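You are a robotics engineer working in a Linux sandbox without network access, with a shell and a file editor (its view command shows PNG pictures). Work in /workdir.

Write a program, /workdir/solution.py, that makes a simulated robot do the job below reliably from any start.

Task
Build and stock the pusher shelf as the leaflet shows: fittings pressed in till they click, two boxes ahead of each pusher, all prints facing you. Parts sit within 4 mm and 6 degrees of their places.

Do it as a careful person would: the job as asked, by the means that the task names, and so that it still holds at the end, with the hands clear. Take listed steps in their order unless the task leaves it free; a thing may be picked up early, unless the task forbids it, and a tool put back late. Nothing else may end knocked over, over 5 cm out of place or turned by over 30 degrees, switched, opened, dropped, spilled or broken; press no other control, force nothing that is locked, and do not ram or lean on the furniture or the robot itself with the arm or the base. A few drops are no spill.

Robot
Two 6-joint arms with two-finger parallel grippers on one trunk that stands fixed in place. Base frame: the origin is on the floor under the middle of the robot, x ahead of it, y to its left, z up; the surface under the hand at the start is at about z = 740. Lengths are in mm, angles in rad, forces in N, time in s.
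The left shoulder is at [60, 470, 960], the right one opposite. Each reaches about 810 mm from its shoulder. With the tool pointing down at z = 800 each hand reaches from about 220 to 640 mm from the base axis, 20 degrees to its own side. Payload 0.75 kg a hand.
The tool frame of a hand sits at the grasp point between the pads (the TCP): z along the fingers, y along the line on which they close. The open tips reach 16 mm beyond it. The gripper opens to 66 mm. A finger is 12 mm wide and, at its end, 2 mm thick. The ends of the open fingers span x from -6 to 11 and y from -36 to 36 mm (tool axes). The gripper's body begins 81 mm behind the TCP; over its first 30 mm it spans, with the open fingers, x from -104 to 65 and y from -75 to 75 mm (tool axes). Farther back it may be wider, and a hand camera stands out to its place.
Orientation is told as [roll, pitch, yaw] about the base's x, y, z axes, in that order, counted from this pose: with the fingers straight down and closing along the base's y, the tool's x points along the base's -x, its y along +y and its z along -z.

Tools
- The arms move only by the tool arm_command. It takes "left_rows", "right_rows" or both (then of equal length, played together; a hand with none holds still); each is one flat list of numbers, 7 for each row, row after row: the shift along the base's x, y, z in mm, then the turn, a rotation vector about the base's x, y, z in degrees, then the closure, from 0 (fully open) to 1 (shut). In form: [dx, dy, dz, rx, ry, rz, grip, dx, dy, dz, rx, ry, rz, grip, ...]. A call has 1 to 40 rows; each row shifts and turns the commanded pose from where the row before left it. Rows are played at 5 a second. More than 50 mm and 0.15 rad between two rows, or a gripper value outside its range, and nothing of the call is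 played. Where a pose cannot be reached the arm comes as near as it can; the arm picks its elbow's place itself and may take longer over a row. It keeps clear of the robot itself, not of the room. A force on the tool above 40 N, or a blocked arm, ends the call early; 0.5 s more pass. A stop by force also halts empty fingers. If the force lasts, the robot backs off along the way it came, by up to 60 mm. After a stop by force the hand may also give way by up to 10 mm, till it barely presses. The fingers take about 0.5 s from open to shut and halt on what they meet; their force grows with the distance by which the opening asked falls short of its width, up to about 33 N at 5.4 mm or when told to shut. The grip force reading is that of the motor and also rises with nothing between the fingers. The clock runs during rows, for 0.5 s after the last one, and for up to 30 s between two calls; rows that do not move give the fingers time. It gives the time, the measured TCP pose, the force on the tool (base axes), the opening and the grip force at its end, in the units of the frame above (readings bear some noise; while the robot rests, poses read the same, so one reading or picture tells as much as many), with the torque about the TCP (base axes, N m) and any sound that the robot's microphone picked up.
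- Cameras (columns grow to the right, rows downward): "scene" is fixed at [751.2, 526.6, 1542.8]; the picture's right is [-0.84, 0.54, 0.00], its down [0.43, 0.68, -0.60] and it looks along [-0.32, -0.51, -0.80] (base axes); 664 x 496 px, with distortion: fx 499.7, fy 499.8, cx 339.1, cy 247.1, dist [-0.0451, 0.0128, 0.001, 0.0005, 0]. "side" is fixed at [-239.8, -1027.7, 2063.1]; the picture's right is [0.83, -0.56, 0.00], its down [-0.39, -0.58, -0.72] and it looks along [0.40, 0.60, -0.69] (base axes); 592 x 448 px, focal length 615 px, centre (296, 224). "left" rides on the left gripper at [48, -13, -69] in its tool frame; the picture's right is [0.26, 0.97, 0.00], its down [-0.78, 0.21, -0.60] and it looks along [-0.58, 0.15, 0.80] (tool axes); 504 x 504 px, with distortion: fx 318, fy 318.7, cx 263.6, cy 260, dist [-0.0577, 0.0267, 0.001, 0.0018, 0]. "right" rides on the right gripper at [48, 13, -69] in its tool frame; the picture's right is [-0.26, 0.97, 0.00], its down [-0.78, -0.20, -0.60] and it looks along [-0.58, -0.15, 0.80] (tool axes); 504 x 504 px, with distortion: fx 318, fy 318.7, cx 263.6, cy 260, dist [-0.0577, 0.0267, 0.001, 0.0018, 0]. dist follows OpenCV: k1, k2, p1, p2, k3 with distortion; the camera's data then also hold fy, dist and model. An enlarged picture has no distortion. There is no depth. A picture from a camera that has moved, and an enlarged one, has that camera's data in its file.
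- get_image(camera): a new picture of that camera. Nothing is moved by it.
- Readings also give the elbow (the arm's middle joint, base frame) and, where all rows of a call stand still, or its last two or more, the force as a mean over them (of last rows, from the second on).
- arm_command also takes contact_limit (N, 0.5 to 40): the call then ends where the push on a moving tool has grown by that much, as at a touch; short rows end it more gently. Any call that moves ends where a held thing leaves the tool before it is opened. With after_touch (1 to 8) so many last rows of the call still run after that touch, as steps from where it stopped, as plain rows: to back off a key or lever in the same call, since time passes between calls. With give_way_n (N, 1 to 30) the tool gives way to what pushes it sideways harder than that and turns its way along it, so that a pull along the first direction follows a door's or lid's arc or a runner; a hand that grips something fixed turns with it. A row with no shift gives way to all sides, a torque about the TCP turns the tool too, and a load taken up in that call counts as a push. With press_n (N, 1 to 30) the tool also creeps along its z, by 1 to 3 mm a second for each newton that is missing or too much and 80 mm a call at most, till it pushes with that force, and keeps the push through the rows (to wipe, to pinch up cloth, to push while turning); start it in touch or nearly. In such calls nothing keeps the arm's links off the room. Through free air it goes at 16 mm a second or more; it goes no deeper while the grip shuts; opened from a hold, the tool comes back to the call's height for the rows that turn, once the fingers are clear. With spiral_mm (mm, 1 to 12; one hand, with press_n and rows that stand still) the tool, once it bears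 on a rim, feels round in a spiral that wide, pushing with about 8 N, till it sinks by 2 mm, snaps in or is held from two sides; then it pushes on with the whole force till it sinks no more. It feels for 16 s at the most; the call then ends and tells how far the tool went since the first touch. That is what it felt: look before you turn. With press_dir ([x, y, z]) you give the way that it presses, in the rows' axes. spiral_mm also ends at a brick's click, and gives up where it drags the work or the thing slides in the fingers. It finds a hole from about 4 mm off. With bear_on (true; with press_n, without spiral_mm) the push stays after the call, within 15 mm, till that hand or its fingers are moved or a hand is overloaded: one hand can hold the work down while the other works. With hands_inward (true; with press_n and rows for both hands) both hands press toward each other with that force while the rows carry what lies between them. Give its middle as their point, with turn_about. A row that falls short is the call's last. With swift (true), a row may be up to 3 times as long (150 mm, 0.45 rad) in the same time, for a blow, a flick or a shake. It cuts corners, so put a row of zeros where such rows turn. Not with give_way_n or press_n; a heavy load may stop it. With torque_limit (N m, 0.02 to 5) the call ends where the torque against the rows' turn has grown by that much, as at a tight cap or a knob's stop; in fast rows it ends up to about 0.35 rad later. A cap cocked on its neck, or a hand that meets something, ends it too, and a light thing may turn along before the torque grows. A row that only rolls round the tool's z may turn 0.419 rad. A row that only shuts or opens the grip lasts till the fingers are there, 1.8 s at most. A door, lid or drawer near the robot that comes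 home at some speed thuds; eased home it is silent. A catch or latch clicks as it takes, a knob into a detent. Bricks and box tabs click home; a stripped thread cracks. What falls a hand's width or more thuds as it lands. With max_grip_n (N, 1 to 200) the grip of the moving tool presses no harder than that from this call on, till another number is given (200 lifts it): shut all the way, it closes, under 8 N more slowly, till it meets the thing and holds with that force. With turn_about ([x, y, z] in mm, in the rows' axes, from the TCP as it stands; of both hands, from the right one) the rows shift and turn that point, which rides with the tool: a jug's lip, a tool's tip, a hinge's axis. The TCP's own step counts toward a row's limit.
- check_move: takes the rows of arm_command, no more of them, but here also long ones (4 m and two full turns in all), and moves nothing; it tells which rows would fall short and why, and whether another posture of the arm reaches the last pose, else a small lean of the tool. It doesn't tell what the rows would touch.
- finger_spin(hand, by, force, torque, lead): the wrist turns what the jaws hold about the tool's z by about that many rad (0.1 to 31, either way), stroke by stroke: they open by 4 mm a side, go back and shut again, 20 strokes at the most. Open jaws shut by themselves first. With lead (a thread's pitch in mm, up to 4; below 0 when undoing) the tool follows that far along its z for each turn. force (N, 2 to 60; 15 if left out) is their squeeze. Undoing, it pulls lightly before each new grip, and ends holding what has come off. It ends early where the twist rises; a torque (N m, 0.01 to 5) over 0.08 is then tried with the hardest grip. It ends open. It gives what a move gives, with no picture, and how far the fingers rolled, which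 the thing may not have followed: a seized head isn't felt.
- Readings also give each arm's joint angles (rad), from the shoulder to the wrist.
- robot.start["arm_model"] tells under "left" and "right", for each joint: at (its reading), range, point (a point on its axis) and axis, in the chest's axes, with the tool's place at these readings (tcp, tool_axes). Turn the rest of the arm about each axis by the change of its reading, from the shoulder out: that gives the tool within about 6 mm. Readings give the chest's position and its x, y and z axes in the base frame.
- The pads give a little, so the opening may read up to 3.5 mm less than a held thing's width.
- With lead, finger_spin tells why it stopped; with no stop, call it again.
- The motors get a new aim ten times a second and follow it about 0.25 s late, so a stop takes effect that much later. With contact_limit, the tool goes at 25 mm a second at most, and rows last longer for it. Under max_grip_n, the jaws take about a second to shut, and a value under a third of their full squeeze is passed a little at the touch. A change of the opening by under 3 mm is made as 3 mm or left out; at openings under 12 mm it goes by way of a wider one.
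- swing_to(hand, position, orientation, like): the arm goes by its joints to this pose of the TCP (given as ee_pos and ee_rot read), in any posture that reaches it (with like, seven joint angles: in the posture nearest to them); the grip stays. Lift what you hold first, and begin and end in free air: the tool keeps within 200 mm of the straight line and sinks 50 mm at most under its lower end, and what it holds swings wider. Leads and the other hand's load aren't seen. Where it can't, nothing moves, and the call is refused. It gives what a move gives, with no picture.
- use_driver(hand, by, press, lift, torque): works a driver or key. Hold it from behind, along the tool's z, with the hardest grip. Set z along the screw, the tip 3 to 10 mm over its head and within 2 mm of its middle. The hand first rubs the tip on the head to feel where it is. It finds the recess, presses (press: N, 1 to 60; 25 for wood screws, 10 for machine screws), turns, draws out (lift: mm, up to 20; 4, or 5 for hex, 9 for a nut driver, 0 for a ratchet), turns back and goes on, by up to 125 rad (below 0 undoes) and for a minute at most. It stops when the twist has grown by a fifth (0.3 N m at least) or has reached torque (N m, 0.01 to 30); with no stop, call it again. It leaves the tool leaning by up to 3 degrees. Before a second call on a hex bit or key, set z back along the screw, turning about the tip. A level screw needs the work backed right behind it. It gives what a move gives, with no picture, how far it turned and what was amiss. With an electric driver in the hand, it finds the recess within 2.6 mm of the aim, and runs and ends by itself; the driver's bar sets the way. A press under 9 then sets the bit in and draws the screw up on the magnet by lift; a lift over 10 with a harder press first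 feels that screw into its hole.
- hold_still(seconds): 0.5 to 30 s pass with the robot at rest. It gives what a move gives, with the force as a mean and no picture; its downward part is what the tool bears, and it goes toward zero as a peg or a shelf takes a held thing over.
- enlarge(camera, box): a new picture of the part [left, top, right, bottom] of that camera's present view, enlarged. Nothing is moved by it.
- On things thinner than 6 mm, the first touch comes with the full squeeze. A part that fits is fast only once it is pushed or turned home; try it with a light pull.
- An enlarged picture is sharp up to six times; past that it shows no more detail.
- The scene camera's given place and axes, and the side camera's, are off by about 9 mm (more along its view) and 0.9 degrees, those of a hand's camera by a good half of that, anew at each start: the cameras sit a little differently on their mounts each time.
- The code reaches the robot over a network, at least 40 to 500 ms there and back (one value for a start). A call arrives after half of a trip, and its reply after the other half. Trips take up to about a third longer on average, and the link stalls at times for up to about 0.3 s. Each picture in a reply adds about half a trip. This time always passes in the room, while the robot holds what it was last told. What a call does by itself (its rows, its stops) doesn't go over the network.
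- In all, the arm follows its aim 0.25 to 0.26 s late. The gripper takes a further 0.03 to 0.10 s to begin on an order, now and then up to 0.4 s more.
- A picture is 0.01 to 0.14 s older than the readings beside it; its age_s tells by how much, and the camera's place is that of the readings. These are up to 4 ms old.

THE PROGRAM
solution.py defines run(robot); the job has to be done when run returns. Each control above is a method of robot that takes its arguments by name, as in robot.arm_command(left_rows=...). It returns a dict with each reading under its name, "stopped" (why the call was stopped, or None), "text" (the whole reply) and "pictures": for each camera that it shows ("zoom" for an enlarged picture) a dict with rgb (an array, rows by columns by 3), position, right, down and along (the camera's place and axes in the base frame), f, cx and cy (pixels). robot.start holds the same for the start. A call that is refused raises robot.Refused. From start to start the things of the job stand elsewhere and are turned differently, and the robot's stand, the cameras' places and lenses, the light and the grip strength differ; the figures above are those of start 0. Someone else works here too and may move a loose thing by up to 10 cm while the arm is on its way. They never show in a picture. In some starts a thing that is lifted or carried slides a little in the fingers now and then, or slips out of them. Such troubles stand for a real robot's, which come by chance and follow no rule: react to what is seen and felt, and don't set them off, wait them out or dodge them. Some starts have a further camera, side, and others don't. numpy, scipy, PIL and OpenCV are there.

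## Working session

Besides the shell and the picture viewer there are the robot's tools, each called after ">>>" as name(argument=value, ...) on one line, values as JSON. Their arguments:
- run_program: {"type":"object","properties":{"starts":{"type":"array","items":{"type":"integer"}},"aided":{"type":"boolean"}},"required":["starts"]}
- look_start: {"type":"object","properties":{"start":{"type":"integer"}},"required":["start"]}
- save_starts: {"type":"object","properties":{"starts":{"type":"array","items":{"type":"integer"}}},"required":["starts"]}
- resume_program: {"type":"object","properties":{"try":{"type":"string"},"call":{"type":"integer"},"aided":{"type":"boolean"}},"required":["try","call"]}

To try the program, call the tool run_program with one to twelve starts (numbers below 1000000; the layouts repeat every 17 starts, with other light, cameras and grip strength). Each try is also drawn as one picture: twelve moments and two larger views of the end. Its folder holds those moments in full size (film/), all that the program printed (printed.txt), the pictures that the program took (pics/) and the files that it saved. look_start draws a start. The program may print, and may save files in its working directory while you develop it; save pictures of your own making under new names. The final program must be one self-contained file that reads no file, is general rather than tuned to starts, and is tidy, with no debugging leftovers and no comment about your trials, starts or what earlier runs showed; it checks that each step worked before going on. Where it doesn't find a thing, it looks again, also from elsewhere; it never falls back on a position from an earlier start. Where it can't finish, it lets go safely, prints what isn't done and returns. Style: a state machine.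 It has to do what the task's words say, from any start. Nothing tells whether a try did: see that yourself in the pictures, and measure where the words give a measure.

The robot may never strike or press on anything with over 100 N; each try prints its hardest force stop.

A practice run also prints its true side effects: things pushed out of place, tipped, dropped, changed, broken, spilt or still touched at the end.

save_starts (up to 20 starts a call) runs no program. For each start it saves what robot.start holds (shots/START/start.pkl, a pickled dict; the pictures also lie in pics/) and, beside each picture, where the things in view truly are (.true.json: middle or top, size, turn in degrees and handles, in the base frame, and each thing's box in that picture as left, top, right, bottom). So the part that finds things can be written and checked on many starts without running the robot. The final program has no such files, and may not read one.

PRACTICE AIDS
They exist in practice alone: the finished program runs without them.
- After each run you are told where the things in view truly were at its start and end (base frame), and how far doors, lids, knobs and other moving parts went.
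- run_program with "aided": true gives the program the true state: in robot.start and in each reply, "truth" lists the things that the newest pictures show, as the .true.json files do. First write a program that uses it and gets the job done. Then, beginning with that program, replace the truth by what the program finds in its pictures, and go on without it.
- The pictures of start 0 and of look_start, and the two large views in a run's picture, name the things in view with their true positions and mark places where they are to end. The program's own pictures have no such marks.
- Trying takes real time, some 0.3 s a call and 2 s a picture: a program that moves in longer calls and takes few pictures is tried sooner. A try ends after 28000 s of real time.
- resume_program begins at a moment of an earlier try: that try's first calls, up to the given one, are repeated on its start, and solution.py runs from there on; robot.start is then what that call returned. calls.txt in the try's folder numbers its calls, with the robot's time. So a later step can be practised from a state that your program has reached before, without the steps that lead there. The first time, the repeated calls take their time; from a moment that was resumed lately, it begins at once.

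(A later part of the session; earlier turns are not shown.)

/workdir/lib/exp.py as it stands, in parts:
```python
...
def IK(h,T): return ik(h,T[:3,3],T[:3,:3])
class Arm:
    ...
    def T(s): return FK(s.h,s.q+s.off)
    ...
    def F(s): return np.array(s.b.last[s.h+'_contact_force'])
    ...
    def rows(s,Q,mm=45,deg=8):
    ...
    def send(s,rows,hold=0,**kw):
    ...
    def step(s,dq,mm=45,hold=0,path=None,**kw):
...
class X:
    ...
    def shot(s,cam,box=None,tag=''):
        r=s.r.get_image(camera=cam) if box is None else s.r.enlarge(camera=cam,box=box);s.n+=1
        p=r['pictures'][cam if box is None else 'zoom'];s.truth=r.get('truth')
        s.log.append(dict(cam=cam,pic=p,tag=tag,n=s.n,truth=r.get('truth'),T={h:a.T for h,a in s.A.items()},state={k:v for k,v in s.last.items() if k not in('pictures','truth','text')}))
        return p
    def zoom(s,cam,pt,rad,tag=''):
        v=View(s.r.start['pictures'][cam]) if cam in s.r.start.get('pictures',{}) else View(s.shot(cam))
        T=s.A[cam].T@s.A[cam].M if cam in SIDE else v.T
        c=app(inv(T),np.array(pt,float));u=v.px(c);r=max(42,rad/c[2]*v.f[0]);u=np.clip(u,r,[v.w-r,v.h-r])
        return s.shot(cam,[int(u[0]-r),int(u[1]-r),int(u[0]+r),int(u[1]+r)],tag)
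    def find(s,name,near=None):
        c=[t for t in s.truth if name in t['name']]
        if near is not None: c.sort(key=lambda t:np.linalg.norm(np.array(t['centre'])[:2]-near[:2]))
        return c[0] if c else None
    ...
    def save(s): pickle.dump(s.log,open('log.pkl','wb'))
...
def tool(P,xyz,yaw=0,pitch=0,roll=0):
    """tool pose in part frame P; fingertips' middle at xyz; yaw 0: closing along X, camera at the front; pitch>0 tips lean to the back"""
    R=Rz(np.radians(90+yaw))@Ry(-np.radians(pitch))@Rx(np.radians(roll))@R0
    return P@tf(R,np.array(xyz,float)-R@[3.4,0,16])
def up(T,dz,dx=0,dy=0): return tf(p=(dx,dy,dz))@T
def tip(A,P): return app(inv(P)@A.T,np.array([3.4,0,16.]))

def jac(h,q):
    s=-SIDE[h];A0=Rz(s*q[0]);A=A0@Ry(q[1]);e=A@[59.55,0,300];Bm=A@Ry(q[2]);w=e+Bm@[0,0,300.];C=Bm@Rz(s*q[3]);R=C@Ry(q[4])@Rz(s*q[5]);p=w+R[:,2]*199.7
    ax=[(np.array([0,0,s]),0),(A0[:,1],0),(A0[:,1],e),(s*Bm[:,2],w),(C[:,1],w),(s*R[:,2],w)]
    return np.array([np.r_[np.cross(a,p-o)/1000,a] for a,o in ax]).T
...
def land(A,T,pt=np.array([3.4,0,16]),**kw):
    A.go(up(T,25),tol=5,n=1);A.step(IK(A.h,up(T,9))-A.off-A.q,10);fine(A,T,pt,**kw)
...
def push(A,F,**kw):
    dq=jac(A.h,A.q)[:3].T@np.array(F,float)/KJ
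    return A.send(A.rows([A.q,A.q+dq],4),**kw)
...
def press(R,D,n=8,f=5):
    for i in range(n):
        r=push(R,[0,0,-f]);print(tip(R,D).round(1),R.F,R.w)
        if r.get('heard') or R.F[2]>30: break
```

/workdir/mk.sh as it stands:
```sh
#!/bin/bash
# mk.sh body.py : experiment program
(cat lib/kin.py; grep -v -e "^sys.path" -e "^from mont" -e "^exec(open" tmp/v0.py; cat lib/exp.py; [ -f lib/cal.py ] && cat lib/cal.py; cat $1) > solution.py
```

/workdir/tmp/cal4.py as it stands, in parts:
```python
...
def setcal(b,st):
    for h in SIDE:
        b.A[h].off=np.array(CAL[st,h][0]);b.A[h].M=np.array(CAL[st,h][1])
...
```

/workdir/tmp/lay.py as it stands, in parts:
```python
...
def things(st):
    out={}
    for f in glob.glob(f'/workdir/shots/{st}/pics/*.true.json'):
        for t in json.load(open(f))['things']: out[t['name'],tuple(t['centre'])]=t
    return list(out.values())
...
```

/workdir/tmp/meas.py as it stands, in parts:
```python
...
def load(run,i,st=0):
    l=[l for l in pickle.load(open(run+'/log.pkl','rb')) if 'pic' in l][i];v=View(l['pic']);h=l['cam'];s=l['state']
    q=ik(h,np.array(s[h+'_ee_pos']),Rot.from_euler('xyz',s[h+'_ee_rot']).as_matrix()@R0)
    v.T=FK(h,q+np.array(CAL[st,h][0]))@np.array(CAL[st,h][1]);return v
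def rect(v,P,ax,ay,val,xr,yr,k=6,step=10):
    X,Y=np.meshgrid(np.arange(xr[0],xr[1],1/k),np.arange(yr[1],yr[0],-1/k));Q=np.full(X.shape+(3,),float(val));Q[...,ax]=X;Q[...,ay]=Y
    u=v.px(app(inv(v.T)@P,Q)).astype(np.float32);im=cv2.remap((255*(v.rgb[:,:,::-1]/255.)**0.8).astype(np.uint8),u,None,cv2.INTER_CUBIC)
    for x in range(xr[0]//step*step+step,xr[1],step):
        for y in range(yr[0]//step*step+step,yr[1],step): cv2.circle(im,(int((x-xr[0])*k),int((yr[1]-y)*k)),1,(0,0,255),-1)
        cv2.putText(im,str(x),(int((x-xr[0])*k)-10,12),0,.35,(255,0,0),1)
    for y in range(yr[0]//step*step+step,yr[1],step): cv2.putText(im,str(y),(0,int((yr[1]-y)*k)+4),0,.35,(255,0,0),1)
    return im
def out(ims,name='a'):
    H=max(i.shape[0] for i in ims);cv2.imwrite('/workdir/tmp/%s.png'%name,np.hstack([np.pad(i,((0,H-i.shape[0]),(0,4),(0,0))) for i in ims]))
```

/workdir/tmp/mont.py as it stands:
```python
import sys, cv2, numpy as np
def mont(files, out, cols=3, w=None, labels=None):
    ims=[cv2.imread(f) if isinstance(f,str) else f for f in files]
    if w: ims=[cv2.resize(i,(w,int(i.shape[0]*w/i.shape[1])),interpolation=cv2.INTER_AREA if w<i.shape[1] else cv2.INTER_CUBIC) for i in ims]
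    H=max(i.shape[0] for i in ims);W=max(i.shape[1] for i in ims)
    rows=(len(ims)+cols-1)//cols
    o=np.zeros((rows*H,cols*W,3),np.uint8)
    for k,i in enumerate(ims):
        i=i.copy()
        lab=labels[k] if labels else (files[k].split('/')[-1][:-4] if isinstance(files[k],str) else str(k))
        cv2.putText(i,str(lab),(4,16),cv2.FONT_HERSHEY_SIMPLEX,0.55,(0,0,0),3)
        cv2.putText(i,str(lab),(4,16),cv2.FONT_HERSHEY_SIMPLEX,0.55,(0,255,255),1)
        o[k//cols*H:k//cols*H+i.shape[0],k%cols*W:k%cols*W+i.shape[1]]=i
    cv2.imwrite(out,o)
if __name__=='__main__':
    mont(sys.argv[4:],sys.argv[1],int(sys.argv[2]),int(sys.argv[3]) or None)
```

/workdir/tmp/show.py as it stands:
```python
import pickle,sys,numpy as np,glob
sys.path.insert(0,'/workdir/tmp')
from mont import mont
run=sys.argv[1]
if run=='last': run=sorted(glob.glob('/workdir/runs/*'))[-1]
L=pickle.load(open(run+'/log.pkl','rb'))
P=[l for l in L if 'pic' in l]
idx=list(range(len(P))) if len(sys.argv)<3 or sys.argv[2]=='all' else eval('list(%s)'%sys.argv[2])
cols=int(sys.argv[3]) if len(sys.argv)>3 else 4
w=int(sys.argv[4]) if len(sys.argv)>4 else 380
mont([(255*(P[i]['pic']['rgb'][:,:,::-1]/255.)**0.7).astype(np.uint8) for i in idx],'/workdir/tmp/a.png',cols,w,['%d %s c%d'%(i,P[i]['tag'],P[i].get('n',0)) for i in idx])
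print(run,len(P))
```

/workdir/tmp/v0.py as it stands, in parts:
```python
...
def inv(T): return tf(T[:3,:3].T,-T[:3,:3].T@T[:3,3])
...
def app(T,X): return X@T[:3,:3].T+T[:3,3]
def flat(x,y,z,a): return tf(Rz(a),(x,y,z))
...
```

View /workdir/tmp/a.png

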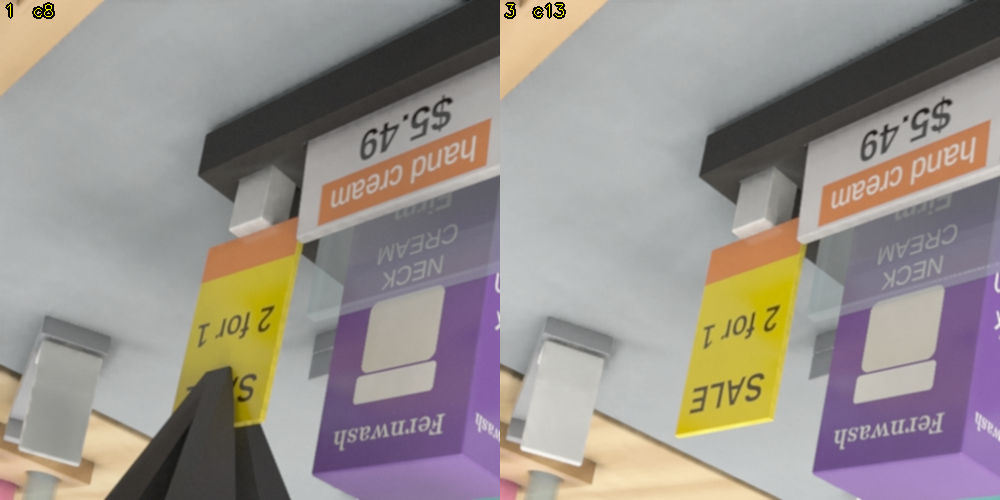

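```bash
cd /workdir; cat > tmp/k.py <<'EOF'
exec(open('/workdir/tmp/meas.py').read())
D=flat(490,-30,741,np.radians(-89))
v=load('runs/034_start0',-1);w=load('runs/036_start0',3)
P=flat(308,-46,741,np.radians(-84));u=load('runs/004_start0',25)
out([rect(v,D,0,2,-80,(60,135),(-5,120)),rect(w,D,0,2,-80,(60,135),(-5,120)),rect(u,P,0,2,-4,(110,175),(-5,120))])
EOF
python3 tmp/k.py; python3 tmp/show.py runs/004_start0 "[9,1,2,3,4]" 5 380; python3 - <<'EOF'
import cv2,pickle,numpy as np
L=[l for l in pickle.load(open('/workdir/runs/004_start0/log.pkl','rb')) if 'pic' in l]
im=L[9]['pic']['rgb'][::-1,::-1,::-1];h,w=im.shape[:2]
cv2.imwrite('/workdir/tmp/b.png',cv2.resize(im[int(h*.35):int(h*.85),int(w*.5):int(w*.95)],None,fx=900/(h*.5),fy=900/(h*.5),interpolation=cv2.INTER_CUBIC))
EOF
python3 tmp/k.py
```

```text
runs/004_start0 37
```

View /workdir/tmp/a.png

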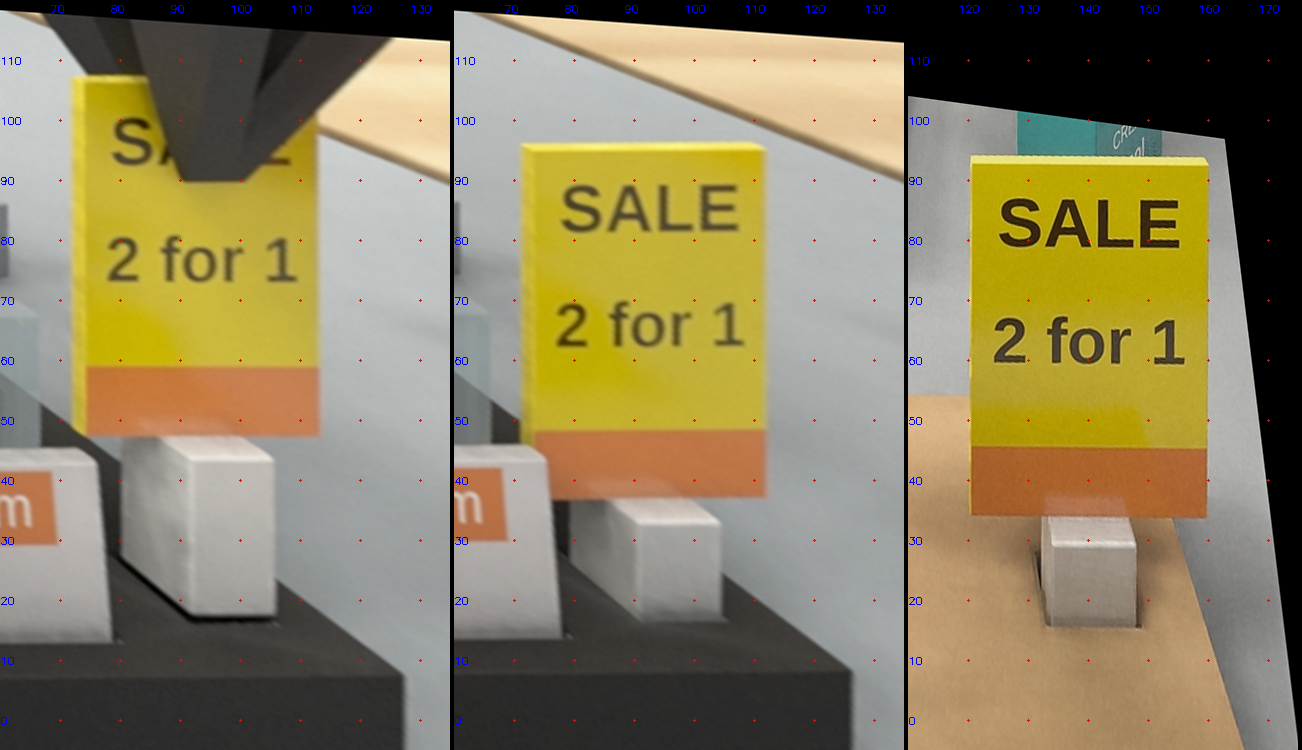

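View /workdir/tmp/b.png

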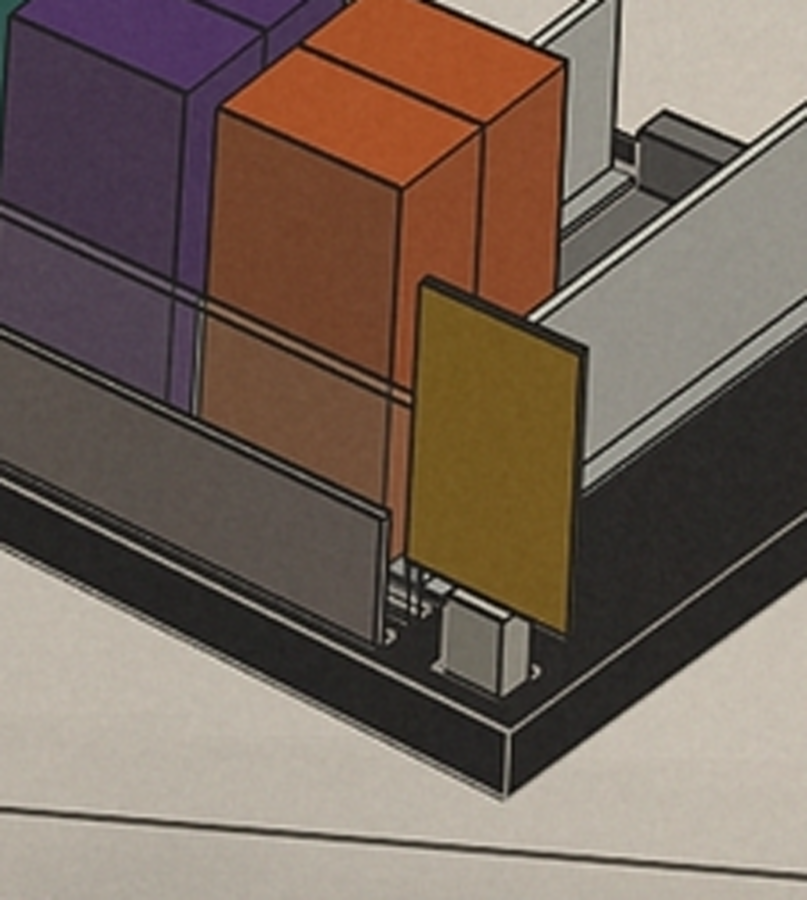

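```bash
cd /workdir; cat > tmp/k.py <<'EOF'
exec(open('/workdir/tmp/meas.py').read())
D=flat(490,-30,741,np.radians(-89))
v=load('runs/034_start0',-1);w=load('runs/036_start0',1)
u=load('runs/004_start0',1);u2=load('runs/004_start0',2)
out([rect(v,D,0,2,-78,(60,135),(-5,120),k=5),rect(w,D,0,2,-78,(60,135),(-5,120),k=5)])
L=pickle.load(open('runs/036_start0/log.pkl','rb'))
for l in L[:8]:
    s=l['state'];print(l['tag'],l['n'],s['right_ee_pos'],s['right_width'],s['right_finger_force'],s['right_contact_force'],s['time'])
L=pickle.load(open('runs/034_start0/log.pkl','rb'))
for l in L[-8:]:
    s=l['state'];print(l['tag'],l['n'],s['right_ee_pos'],s['right_width'],s['right_finger_force'],s['right_contact_force'],s['time'])
EOF
python3 tmp/k.py
```

```text
call 1 [416.7, -125.1, 840.5] 0.8 32.5 [1.7, 0.4, 4.4] 312.5
call 2 [417.3, -125.5, 840.3] 0.8 33.3 [1.4, -0.4, 10.0] 313.7
call 3 [417.6, -125.7, 839.9] 0.8 32.8 [-3.2, -2.8, 15.0] 314.9
call 4 [417.7, -125.6, 839.8] 0.8 33.4 [-1.8, -3.5, 21.1] 316.0
call 5 [417.8, -125.7, 839.8] 0.8 33.0 [-1.7, -4.4, 21.7] 317.2
call 6 [418.2, -125.7, 839.5] 0.8 32.6 [0.2, -1.0, 30.1] 318.3
 7 [418.2, -125.7, 839.5] 0.8 32.6 [0.2, -1.0, 30.1] 318.3
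 8 [418.2, -125.7, 839.5] 0.8 32.6 [0.2, -1.0, 30.1] 318.3
call 43 [416.9, -124.8, 849.0] 0.8 32.9 [0.6, -0.2, 1.5] 300.9
call 44 [416.3, -125.4, 845.1] 0.8 32.7 [-1.1, -0.6, 1.8] 301.9
call 45 [416.4, -125.2, 844.1] 0.8 32.6 [-1.5, -0.5, 0.9] 303.0
call 46 [417.3, -124.7, 843.9] 0.8 33.4 [1.1, 1.0, 1.2] 303.9
call 47 [417.0, -124.6, 843.8] 0.8 32.7 [1.2, 0.4, 1.1] 304.9
 48 [417.0, -124.6, 843.8] 0.8 32.7 [1.2, 0.4, 1.1] 304.9
call 49 [416.7, -125.1, 843.1] 0.8 33.1 [1.0, 0.9, 0.8] 309.5
 50 [416.7, -125.1, 843.1] 0.8 33.1 [1.0, 0.9, 0.8] 309.5
```

View /workdir/tmp/a.png

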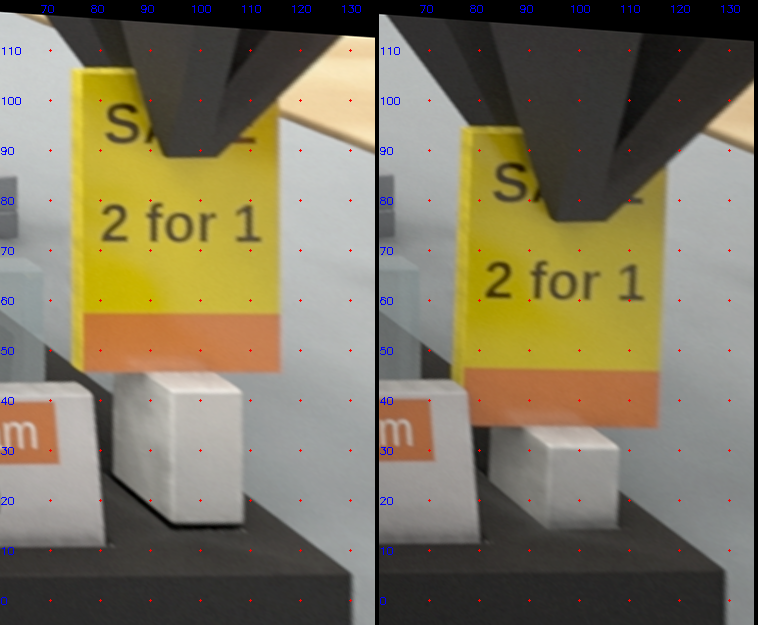

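```bash
cd /workdir; cat > tmp/e.py <<'EOF'
def run(robot):
    b=X(robot);setcal(b,0);L,R=b.A['left'],b.A['right']
    b.last=robot.hold_still(seconds=0.5);R.g=1
    try:
        D=flat(490,-30,741,np.radians(-89));c=app(D,np.array([98,-75,50.]));b.shot('left')
        def st(): b.zoom('left',c,70);print(tip(R,D),R.F,R.w,b.last['right_joint angles'],b.last['right_ee_pos'])
        st()
        for i in range(3):
            R.step(IK('right',up(R.T,-4))-R.off-R.q,4);st()
        push(R,[0,0,-10]);st()
    finally: b.save()
EOF
./mk.sh tmp/e.py; cat > tmp/k.py <<'EOF'
exec(open('/workdir/tmp/meas.py').read())
D=flat(490,-30,741,np.radians(-89))
out([rect(load('runs/037_start0',i),D,0,2,-78,(65,130),(-5,120),k=4) for i in (2,4,6,8,10)])
EOF
```

```text
(no output)
```

>>> resume_program(try="034_start0", call=256, aided=true)

```text
start 0: the program ran to its end; ended at 321 s after 16 calls; force stops 0; side effects: push flag is still touched; picture: runs/037_start0/film.png
truly, at the start (base frame, mm): pusher shelf deck middle [493.0, -25.0, 748.0], turned -90.0 degrees; eye cream box middle [364.0, 176.0, 781.0], turned -174.0 degrees; eye cream box middle [455.0, -206.0, 781.0], turned -36.0 degrees; neck cream box middle [609.0, 360.0, 781.0], turned 85.0 degrees; neck cream box middle [392.0, -316.0, 781.0], turned 159.0 degrees; hand cream box middle [335.0, 313.0, 781.0], turned 103.0 degrees; hand cream box middle [294.0, -343.0, 781.0], turned -167.0 degrees; price strip middle [288.0, -48.0, 764.0], turned -84.0 degrees; lane divider middle [557.0, 194.0, 745.0], turned 132.0 degrees; lane divider middle [629.0, 57.0, 745.0], turned -3.0 degrees; lane divider middle [411.0, 274.0, 745.0], turned 162.0 degrees; lane divider middle [533.0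, 292.0, 762.0], turned -86.0 degrees; front fence middle [328.0, -44.0, 771.0], turned -84.0 degrees; pusher track middle [585.0, -178.0, 750.0], turned 97.0 degrees; pusher track middle [570.0, -254.0, 750.0], turned -96.0 degrees; pusher track middle [498.0, -364.0, 751.0], turned -155.0 degrees
truly, at the end (base frame, mm): pusher shelf deck middle [490.0, -30.0, 748.0], turned -89.0 degrees; eye cream box middle [364.0, 176.0, 781.0], turned -174.0 degrees; eye cream box middle [466.0, -74.0, 801.0], turned -89.0 degrees; neck cream box middle [609.0, 360.0, 781.0], turned 85.0 degrees; neck cream box middle [438.0, -75.0, 804.0], turned -89.0 degrees; hand cream box middle [335.0, 313.0, 781.0], turned 103.0 degrees; hand cream box middle [294.0, -343.0, 781.0], turned -167.0 degrees; price strip middle [410.0, -17.0, 764.0], turned -89.0 degrees; lane divider middle [557.0, 194.0, 745.0], turned 132.0 degrees; lane divider middle [629.0, 57.0, 745.0], turned -3.0 degrees; lane divider middle [411.0, 274.0, 745.0], turned 162.0 degrees; lane divider middle [533.0, 292.0, 762.0], turned -86.0 degrees; front fence middle [421.0, -17.0, 773.0], turned -89.0 degrees; pusher track middle [585.0, -178.0, 750.0], turned 97.0 degrees; pusher track middle [499.0, -71.0, 762.0], turned -89.0 degrees; pusher track middle [498.0, -364.0, 751.0], turned -155.0 degrees
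[ 97.97 -74.95  86.62] [0.1 0.2 0.3] 0.8 [0.773, 0.634, 0.0, 1.363, -0.012, 1.159, -0.77] [416.4, -125.0, 842.9]
[ 98.51 -74.56  85.12] [ 1.2  0.8 10.4] 0.8 [0.773, 0.635, 0.0, 1.365, -0.012, 1.157, -0.77] [416.8, -125.5, 841.4]
[ 98.21 -73.69  85.32] [ 2.3  1.  13.7] 0.8 [0.771, 0.635, 0.0, 1.365, -0.012, 1.152, -0.771] [417.6, -125.2, 841.6]
[ 97.76 -73.15  85.21] [-2.  -2.4 15.9] 0.8 [0.771, 0.635, 0.0, 1.367, -0.012, 1.147, -0.771] [418.1, -124.8, 841.5]
[ 97.66 -72.28  84.81] [-1.8 -2.7 24.2] 1.1 [0.771, 0.635, 0.0, 1.367, -0.014, 1.143, -0.773] [418.9, -124.7, 841.1]
```

```bash
cd /workdir; python3 tmp/k.py
```

```text
(no output)
```

View /workdir/tmp/a.png

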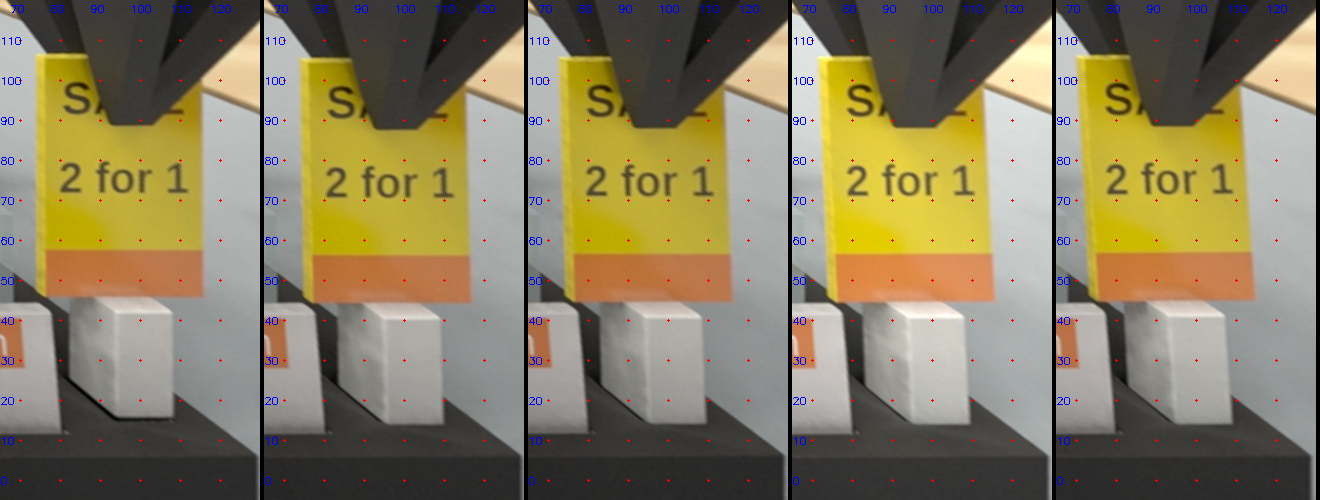

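```bash
cd /workdir
sed -i "s/p=r\['pictures'\]\[cam if box is None else 'zoom'\];s.truth=r.get('truth')/p=r['pictures'][cam if box is None else 'zoom'];s.truth=r.get('truth');r.get('heard') and print('HEARD in picture',r['heard'])/" lib/exp.py
cat >> lib/exp.py <<'EOF'
def wiggle(A,pt,r=6,turns=3,n=8,twist_=0.0,down=2):
    q=A.q;T=A.T;J=jac(A.h,q+A.off);J=np.r_[J[:3]*1000+np.cross(J[3:].T,T[:3,:3]@pt).T,J[5:]]
    use=[1,3,4,5];Ji=np.linalg.inv(J[:,use]);Q=[q]
    for k in range(1,turns*n+2):
        a=2*np.pi*k/n;rr=r*(0.35+0.65*k/(turns*n))*(k<=turns*n);d=np.zeros(6)
        d[use]=Ji@np.r_[rr*np.cos(a),rr*np.sin(a),-down*k/(turns*n),twist_*np.sin(a*0.63)*rr/r];Q.append(q+d)
    return A.send(A.rows(Q))
EOF
cat > tmp/e.py <<'EOF'
def run(robot):
    b=X(robot);setcal(b,0);L,R=b.A['left'],b.A['right']
    b.last=robot.hold_still(seconds=0.5);R.g=1;pt=np.array([3.4,0,16+70])
    try:
        for dx,dy in[(0,0),(2.5,0),(-2.5,0),(0,2.5),(0,-2.5),(2,2),(-2,-2),(0,0)]:
            b.shot('left');t=b.find('deck');D=flat(*t['centre'][:2],741,np.radians(t['yaw']))
            land(R,tool(D,(98+dx,-74.3+dy,88),90),pt=pt,n=4,log=False);e=app(inv(D)@R.T,pt)
            push(R,[0,0,-7]);f=R.F[2];z=tip(R,D)[2];wiggle(R,pt);z2=tip(R,D)[2];push(R,[0,0,-7])
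            print((dx,dy),t['centre'],e.round(1),f,z.round(1),z2.round(1),app(inv(D)@R.T,pt).round(1),R.F)
        press(R,D,7);b.shot('left')
    finally: b.save()
EOF
./mk.sh tmp/e.py
```

```text
(no output)
```

>>> resume_program(try="034_start0", call=256, aided=true)

```text
start 0: the program ran to its end; ended at 444 s after 86 calls; force stops 0; side effects: push flag is still touched; picture: runs/038_start0/film.png
truly, at the start (base frame, mm): pusher shelf deck middle [493.0, -25.0, 748.0], turned -90.0 degrees; eye cream box middle [364.0, 176.0, 781.0], turned -174.0 degrees; eye cream box middle [455.0, -206.0, 781.0], turned -36.0 degrees; neck cream box middle [609.0, 360.0, 781.0], turned 85.0 degrees; neck cream box middle [392.0, -316.0, 781.0], turned 159.0 degrees; hand cream box middle [335.0, 313.0, 781.0], turned 103.0 degrees; hand cream box middle [294.0, -343.0, 781.0], turned -167.0 degrees; price strip middle [288.0, -48.0, 764.0], turned -84.0 degrees; lane divider middle [557.0, 194.0, 745.0], turned 132.0 degrees; lane divider middle [629.0, 57.0, 745.0], turned -3.0 degrees; lane divider middle [411.0, 274.0, 745.0], turned 162.0 degrees; lane divider middle [533.0, 292.0, 762.0], turned -86.0 degrees; front fence middle [328.0, -44.0, 771.0], turned -84.0 degrees; pusher track middle [585.0, -178.0, 750.0], turned 97.0 degrees; pusher track middle [570.0, -254.0, 750.0], turned -96.0 degrees; pusher track middle [498.0, -364.0, 751.0], turned -155.0 degrees
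truly, at the end (base frame, mm): pusher shelf deck middle [481.0, -33.0, 748.0], turned -93.0 degrees; eye cream box middle [364.0, 176.0, 781.0], turned -174.0 degrees; eye cream box middle [453.0, -75.0, 801.0], turned -93.0 degrees; neck cream box middle [609.0, 360.0, 781.0], turned 85.0 degrees; neck cream box middle [425.0, -75.0, 801.0], turned -93.0 degrees; hand cream box middle [335.0, 313.0, 781.0], turned 103.0 degrees; hand cream box middle [294.0, -343.0, 781.0], turned -167.0 degrees; price strip middle [401.0, -15.0, 764.0], turned -93.0 degrees; lane divider middle [557.0, 194.0, 745.0], turned 132.0 degrees; lane divider middle [629.0, 57.0, 745.0], turned -3.0 degrees; lane divider middle [411.0, 274.0, 745.0], turned 162.0 degrees; lane divider middle [533.0, 292.0, 762.0], turned -86.0 degrees; front fence middle [413.0, -15.0, 773.0], turned -93.0 degrees; pusher track middle [585.0, -178.0, 750.0], turned 97.0 degrees; pusher track middle [487.0, -75.0, 762.0], turned -93.0 degrees; pusher track middle [498.0, -364.0, 751.0], turned -155.0 degrees
(0, 0) [490.0, -30.0, 748.0] [ 98.3 -74.8  17.1] 6.8 84.7 81.0 [100.  -77.2   6. ] [3.  1.3 5.2]
(2.5, 0) [490.0, -30.0, 748.0] [100.2 -74.9  17.6] 8.6 84.8 84.4 [103.  -75.8  14.3] [ 0.9  0.2 19.2]
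(-2.5, 0) [489.0, -30.0, 748.0] [ 95.7 -73.9  18.4] 9.0 84.9 84.7 [ 97.3 -74.7  14.7] [ 0.8  0.1 18.6]
(0, 2.5) [489.0, -30.0, 748.0] [ 97.6 -71.9  18.4] 4.5 84.9 84.7 [ 97.4 -71.9  14.6] [-2.1 -2.4 13.1]
(0, -2.5) [489.0, -30.0, 748.0] [ 98.2 -77.   18.3] 9.5 85.1 84.9 [100.6 -74.8  14.7] [-1.5  0.1 17.8]
(2, 2) [489.0, -30.0, 748.0] [102.7 -66.1  27.7] 25.6 94.3 80.5 [104.6 -66.   10.4] [ 3.5 -3.8 19. ]
(-2, -2) [489.0, -30.0, 748.0] [ 98.2 -76.3  16.5] -0.2 83.3 82.8 [102.1 -77.7  12.2] [0.9 0.6 6.4]
(0, 0) [481.0, -33.0, 748.0] [ 98.6 -74.3  18.4] 2.9 82.1 77.9 [106.  -75.4   3.4] [0.3 0.2 2.7]
[104.5 -74.5  72.9] [ 4.2  2.2 11.7] 0.8
[104.5 -74.6  72.8] [ 3.7  3.5 14.5] 0.8
[104.6 -74.7  72.7] [ 1.7  0.7 17.9] 0.8
[104.6 -74.8  72.6] [ 0.6 -0.5 22. ] 0.8
[104.6 -74.8  72.4] [ 0.4  0.5 25.7] 0.8
[104.6 -74.7  72.3] [ 2.4  1.4 30.5] 0.8
```

```bash
cd /workdir
cat tmp/lay.py; python3 tmp/lay.py; ls -la tmp/*.png
```

```text
import json,glob
exec(open('/workdir/tmp/v0.py').read())
def things(st):
    out={}
    for f in glob.glob(f'/workdir/shots/{st}/pics/*.true.json'):
        for t in json.load(open(f))['things']: out[t['name'],tuple(t['centre'])]=t
    return list(out.values())
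COL={'eye':(160,160,0),'neck':(200,0,130),'hand':(0,130,255),'deck':(0,0,0),'track':(100,100,100),'divider':(255,120,0),'fence':(0,160,0),'strip':(0,0,255)}
def lay(st,k=0.36):
    im=np.full((int(640*k),int(1100*k),3),255,np.uint8);px=lambda P:np.c_[(550-P[:,1])*k,(820-P[:,0])*k].astype(np.int32)
    for h in SH: cv2.circle(im,tuple(px(SH[h][None])[0]),int(600*k),(220,220,220),1)
    for t in things(st):
        c=[v for n,v in COL.items() if n in t['name']][0];P=flat(*t['centre'],np.radians(t['yaw']));a,b=np.array(t['size'][:2])/2
        if t['tilt']>45: a=22
        box=lambda x0,x1,y0,y1:px(app(P,np.array([[x0,y0,0],[x1,y0,0],[x1,y1,0],[x0,y1,0.]])))
        cv2.polylines(im,[box(-a,a,-b,b)],True,c,1,cv2.LINE_AA)
        if 'divider' not in t['name']: cv2.polylines(im,[box(-a,a,-b,-b+3)],True,c,2,cv2.LINE_AA)
        if 'fence' in t['name']: cv2.polylines(im,[box(-100,150,-55,15)],True,(0,160,220),1,cv2.LINE_AA)
    cv2.rectangle(im,(0,0),(im.shape[1]-1,im.shape[0]-1),(0,0,0))
    return im
if __name__=='__main__': mont([lay(s) for s in range(17)],'tmp/a.png',4)
-rw-r--r-- 1 agent agent  383659 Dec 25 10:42 tmp/a.png
-rw-r--r-- 1 agent agent  824178 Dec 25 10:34 tmp/b.png
-rw-r--r-- 1 agent agent 2830458 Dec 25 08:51 tmp/c.png
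-rw-r--r-- 1 agent agent 3365846 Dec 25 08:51 tmp/d.png
```

View /workdir/tmp/a.png

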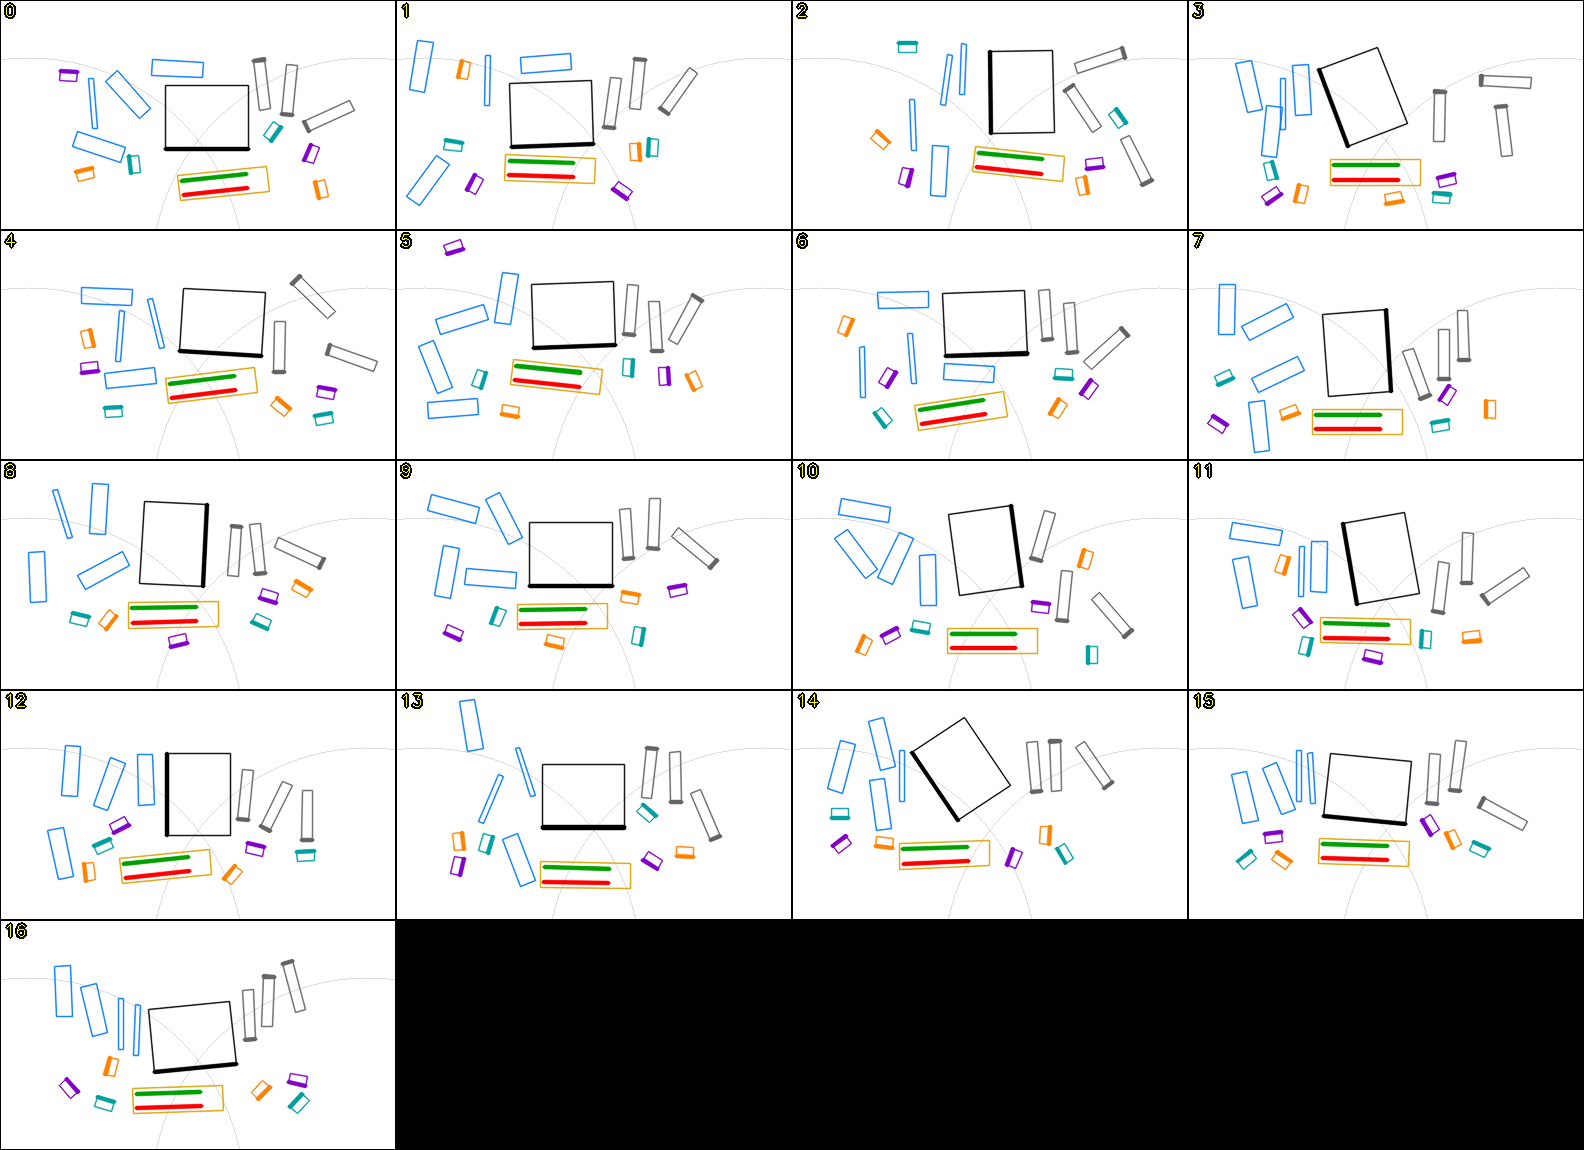

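```bash
cd /workdir; python3 - <<'EOF'
import sys;sys.path.insert(0,'tmp')
from lay import *
for s in range(17):
    T=things(s);f=[t for t in T if 'fence' in t['name']];d=[t for t in T if 'deck' in t['name']][0]
    print(s,len(T),'deck',d['centre'][:2],d['yaw'],'fence',f and (f[0]['centre'][:2],f[0]['yaw']),'boxes',[(t['name'][0],*map(int,t['centre'][:2])) for t in T if 'box' in t['name']])
EOF
```

```text
0 16 deck [493.0, -25.0] -90.0 fence ([328.0, -44.0], -84.0) boxes [('e', 364, 176), ('e', 455, -206), ('n', 609, 360), ('n', 392, -316), ('h', 335, 313), ('h', 294, -343)]
1 16 deck [503.0, 118.0] -88.0 fence ([371.0, 146.0], -92.0) boxes [('e', 415, 391), ('e', 410, -163), ('n', 308, 331), ('n', 291, -79), ('h', 626, 361), ('h', 398, -114)]
2 16 deck [564.0, -88.0] -179.0 fence ([387.0, -57.0], -96.0) boxes [('e', 689, 229), ('e', 490, -354), ('n', 329, 235), ('n', 366, -291), ('h', 431, 305), ('h', 304, -256)]
3 16 deck [551.0, 65.0] -159.0 fence ([361.0, 55.0], -90.0) boxes [('e', 345, 322), ('e', 269, -154), ('n', 277, 317), ('n', 318, -169), ('h', 282, 235), ('h', 270, -21)]
4 16 deck [564.0, -68.0] -93.0 fence ([404.0, -11.0], -83.0) boxes [('e', 314, 235), ('e', 295, -350), ('n', 438, 301), ('n', 367, -356), ('h', 518, 307), ('h', 328, -230)]
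5 16 deck [584.0, 56.0] -88.0 fence ([434.0, 127.0], -96.0) boxes [('e', 406, 319), ('e', 438, -94), ('n', 772, 390), ('n', 414, -194), ('h', 317, 232), ('h', 401, -279)]
6 16 deck [560.0, 14.0] -88.0 fence ([334.0, 108.0], -81.0) boxes [('e', 300, 296), ('e', 420, -205), ('n', 411, 285), ('n', 377, -276), ('h', 554, 402), ('h', 323, -190)]
7 16 deck [478.0, 80.0] 4.0 fence ([307.0, 105.0], -90.0) boxes [('e', 410, 450), ('e', 276, -151), ('n', 280, 468), ('n', 361, -172), ('h', 314, 269), ('h', 322, -290)]
8 16 deck [586.0, 67.0] -3.0 fence ([410.0, 94.0], -89.0) boxes [('e', 377, 329), ('e', 371, -177), ('n', 319, 56), ('n', 442, -197), ('h', 376, 251), ('h', 461, -287)]
9 16 deck [557.0, 64.0] -90.0 fence ([405.0, 113.0], -89.0) boxes [('e', 384, 266), ('e', 331, -122), ('n', 341, 389), ('n', 457, -234), ('h', 315, 108), ('h', 437, -101)]
10 16 deck [569.0, 12.0] 8.0 fence ([338.0, 18.0], -90.0) boxes [('e', 357, 192), ('e', 278, -285), ('n', 331, 275), ('n', 410, -140), ('h', 304, 349), ('h', 544, -267)]
11 16 deck [546.0, 15.0] -170.0 fence ([365.0, 82.0], -91.0) boxes [('e', 303, 223), ('e', 322, -111), ('n', 380, 233), ('n', 274, 35), ('h', 530, 288), ('h', 329, -238)]
12 16 deck [529.0, -1.0] -180.0 fence ([347.0, 117.0], -84.0) boxes [('e', 385, 262), ('e', 359, -299), ('n', 446, 219), ('n', 377, -159), ('h', 315, 301), ('h', 306, -98)]
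13 16 deck [525.0, 28.0] -90.0 fence ([326.0, 48.0], -91.0) boxes [('e', 394, 300), ('e', 477, -146), ('n', 330, 379), ('n', 346, -163), ('h', 400, 377), ('h', 370, -253)]
14 16 deck [601.0, 80.0] -146.0 fence ([381.0, 152.0], -88.0) boxes [('e', 477, 416), ('e', 366, -208), ('n', 391, 411), ('n', 351, -67), ('h', 396, 293), ('h', 416, -153)]
15 16 deck [545.0, 51.0] -96.0 fence ([390.0, 86.0], -92.0) boxes [('e', 348, 386), ('e', 377, -259), ('n', 410, 313), ('n', 445, -124), ('h', 347, 290), ('h', 406, -187)]
16 16 deck [495.0, 16.0] -84.0 fence ([340.0, 82.0], -88.0) boxes [('e', 309, 260), ('e', 310, -282), ('n', 352, 359), ('n', 376, -278), ('h', 412, 239), ('h', 348, -174)]
```

```bash
cd /workdir
cat > tmp/k.py <<'EOF'
exec(open('/workdir/tmp/meas.py').read())
r='runs/004_start0'
P=flat(570,-254,741,np.radians(-96));Q=flat(585,-178,741,np.radians(97))
v=load(r,17);w=load(r,23);u=load(r,22)
a=[rect(v,P,0,1,9,(-25,25),(-80,80),k=5),rect(v,P,0,1,71,(-25,25),(-80,80),k=5),rect(v,P,0,1,21,(-25,25),(-80,80),k=5)]
b=[rect(w,Q,1,2,-14,(-80,-20),(-5,85),k=8),rect(u,P,1,2,15,(35,80),(-10,40),k=8)]
out(a+b)
EOF
python3 tmp/k.py; cat tmp/cal4.py | head -70
```

```text
src=open('/workdir/tmp/cal3.py').read()
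src=src.replace("for model in ('off','off g','off g mount','off g mount len'):","CAL={}\nfor model in ('off mount',):")
src=src.replace("        x=z*sd;e=res(z,True);","        x=z*sd;CAL[st,h]=(x[:6].round(5).tolist(),(tf(p=x[33:36])@o['M']@twist(np.r_[0,0,0,x[6:9]])).round(5).tolist(),o['M'].round(5).tolist(),x[9:13].round(4).tolist());e=res(z,True);")
exec(src)
open('/workdir/lib/cal.py','w').write('CAL='+repr(CAL)+'''
def setcal(b,st):
    for h in SIDE:
        b.A[h].off=np.array(CAL[st,h][0]);b.A[h].M=np.array(CAL[st,h][1])
''')
for k,v in CAL.items(): print(k,np.degrees(v[0]),v[3])
```

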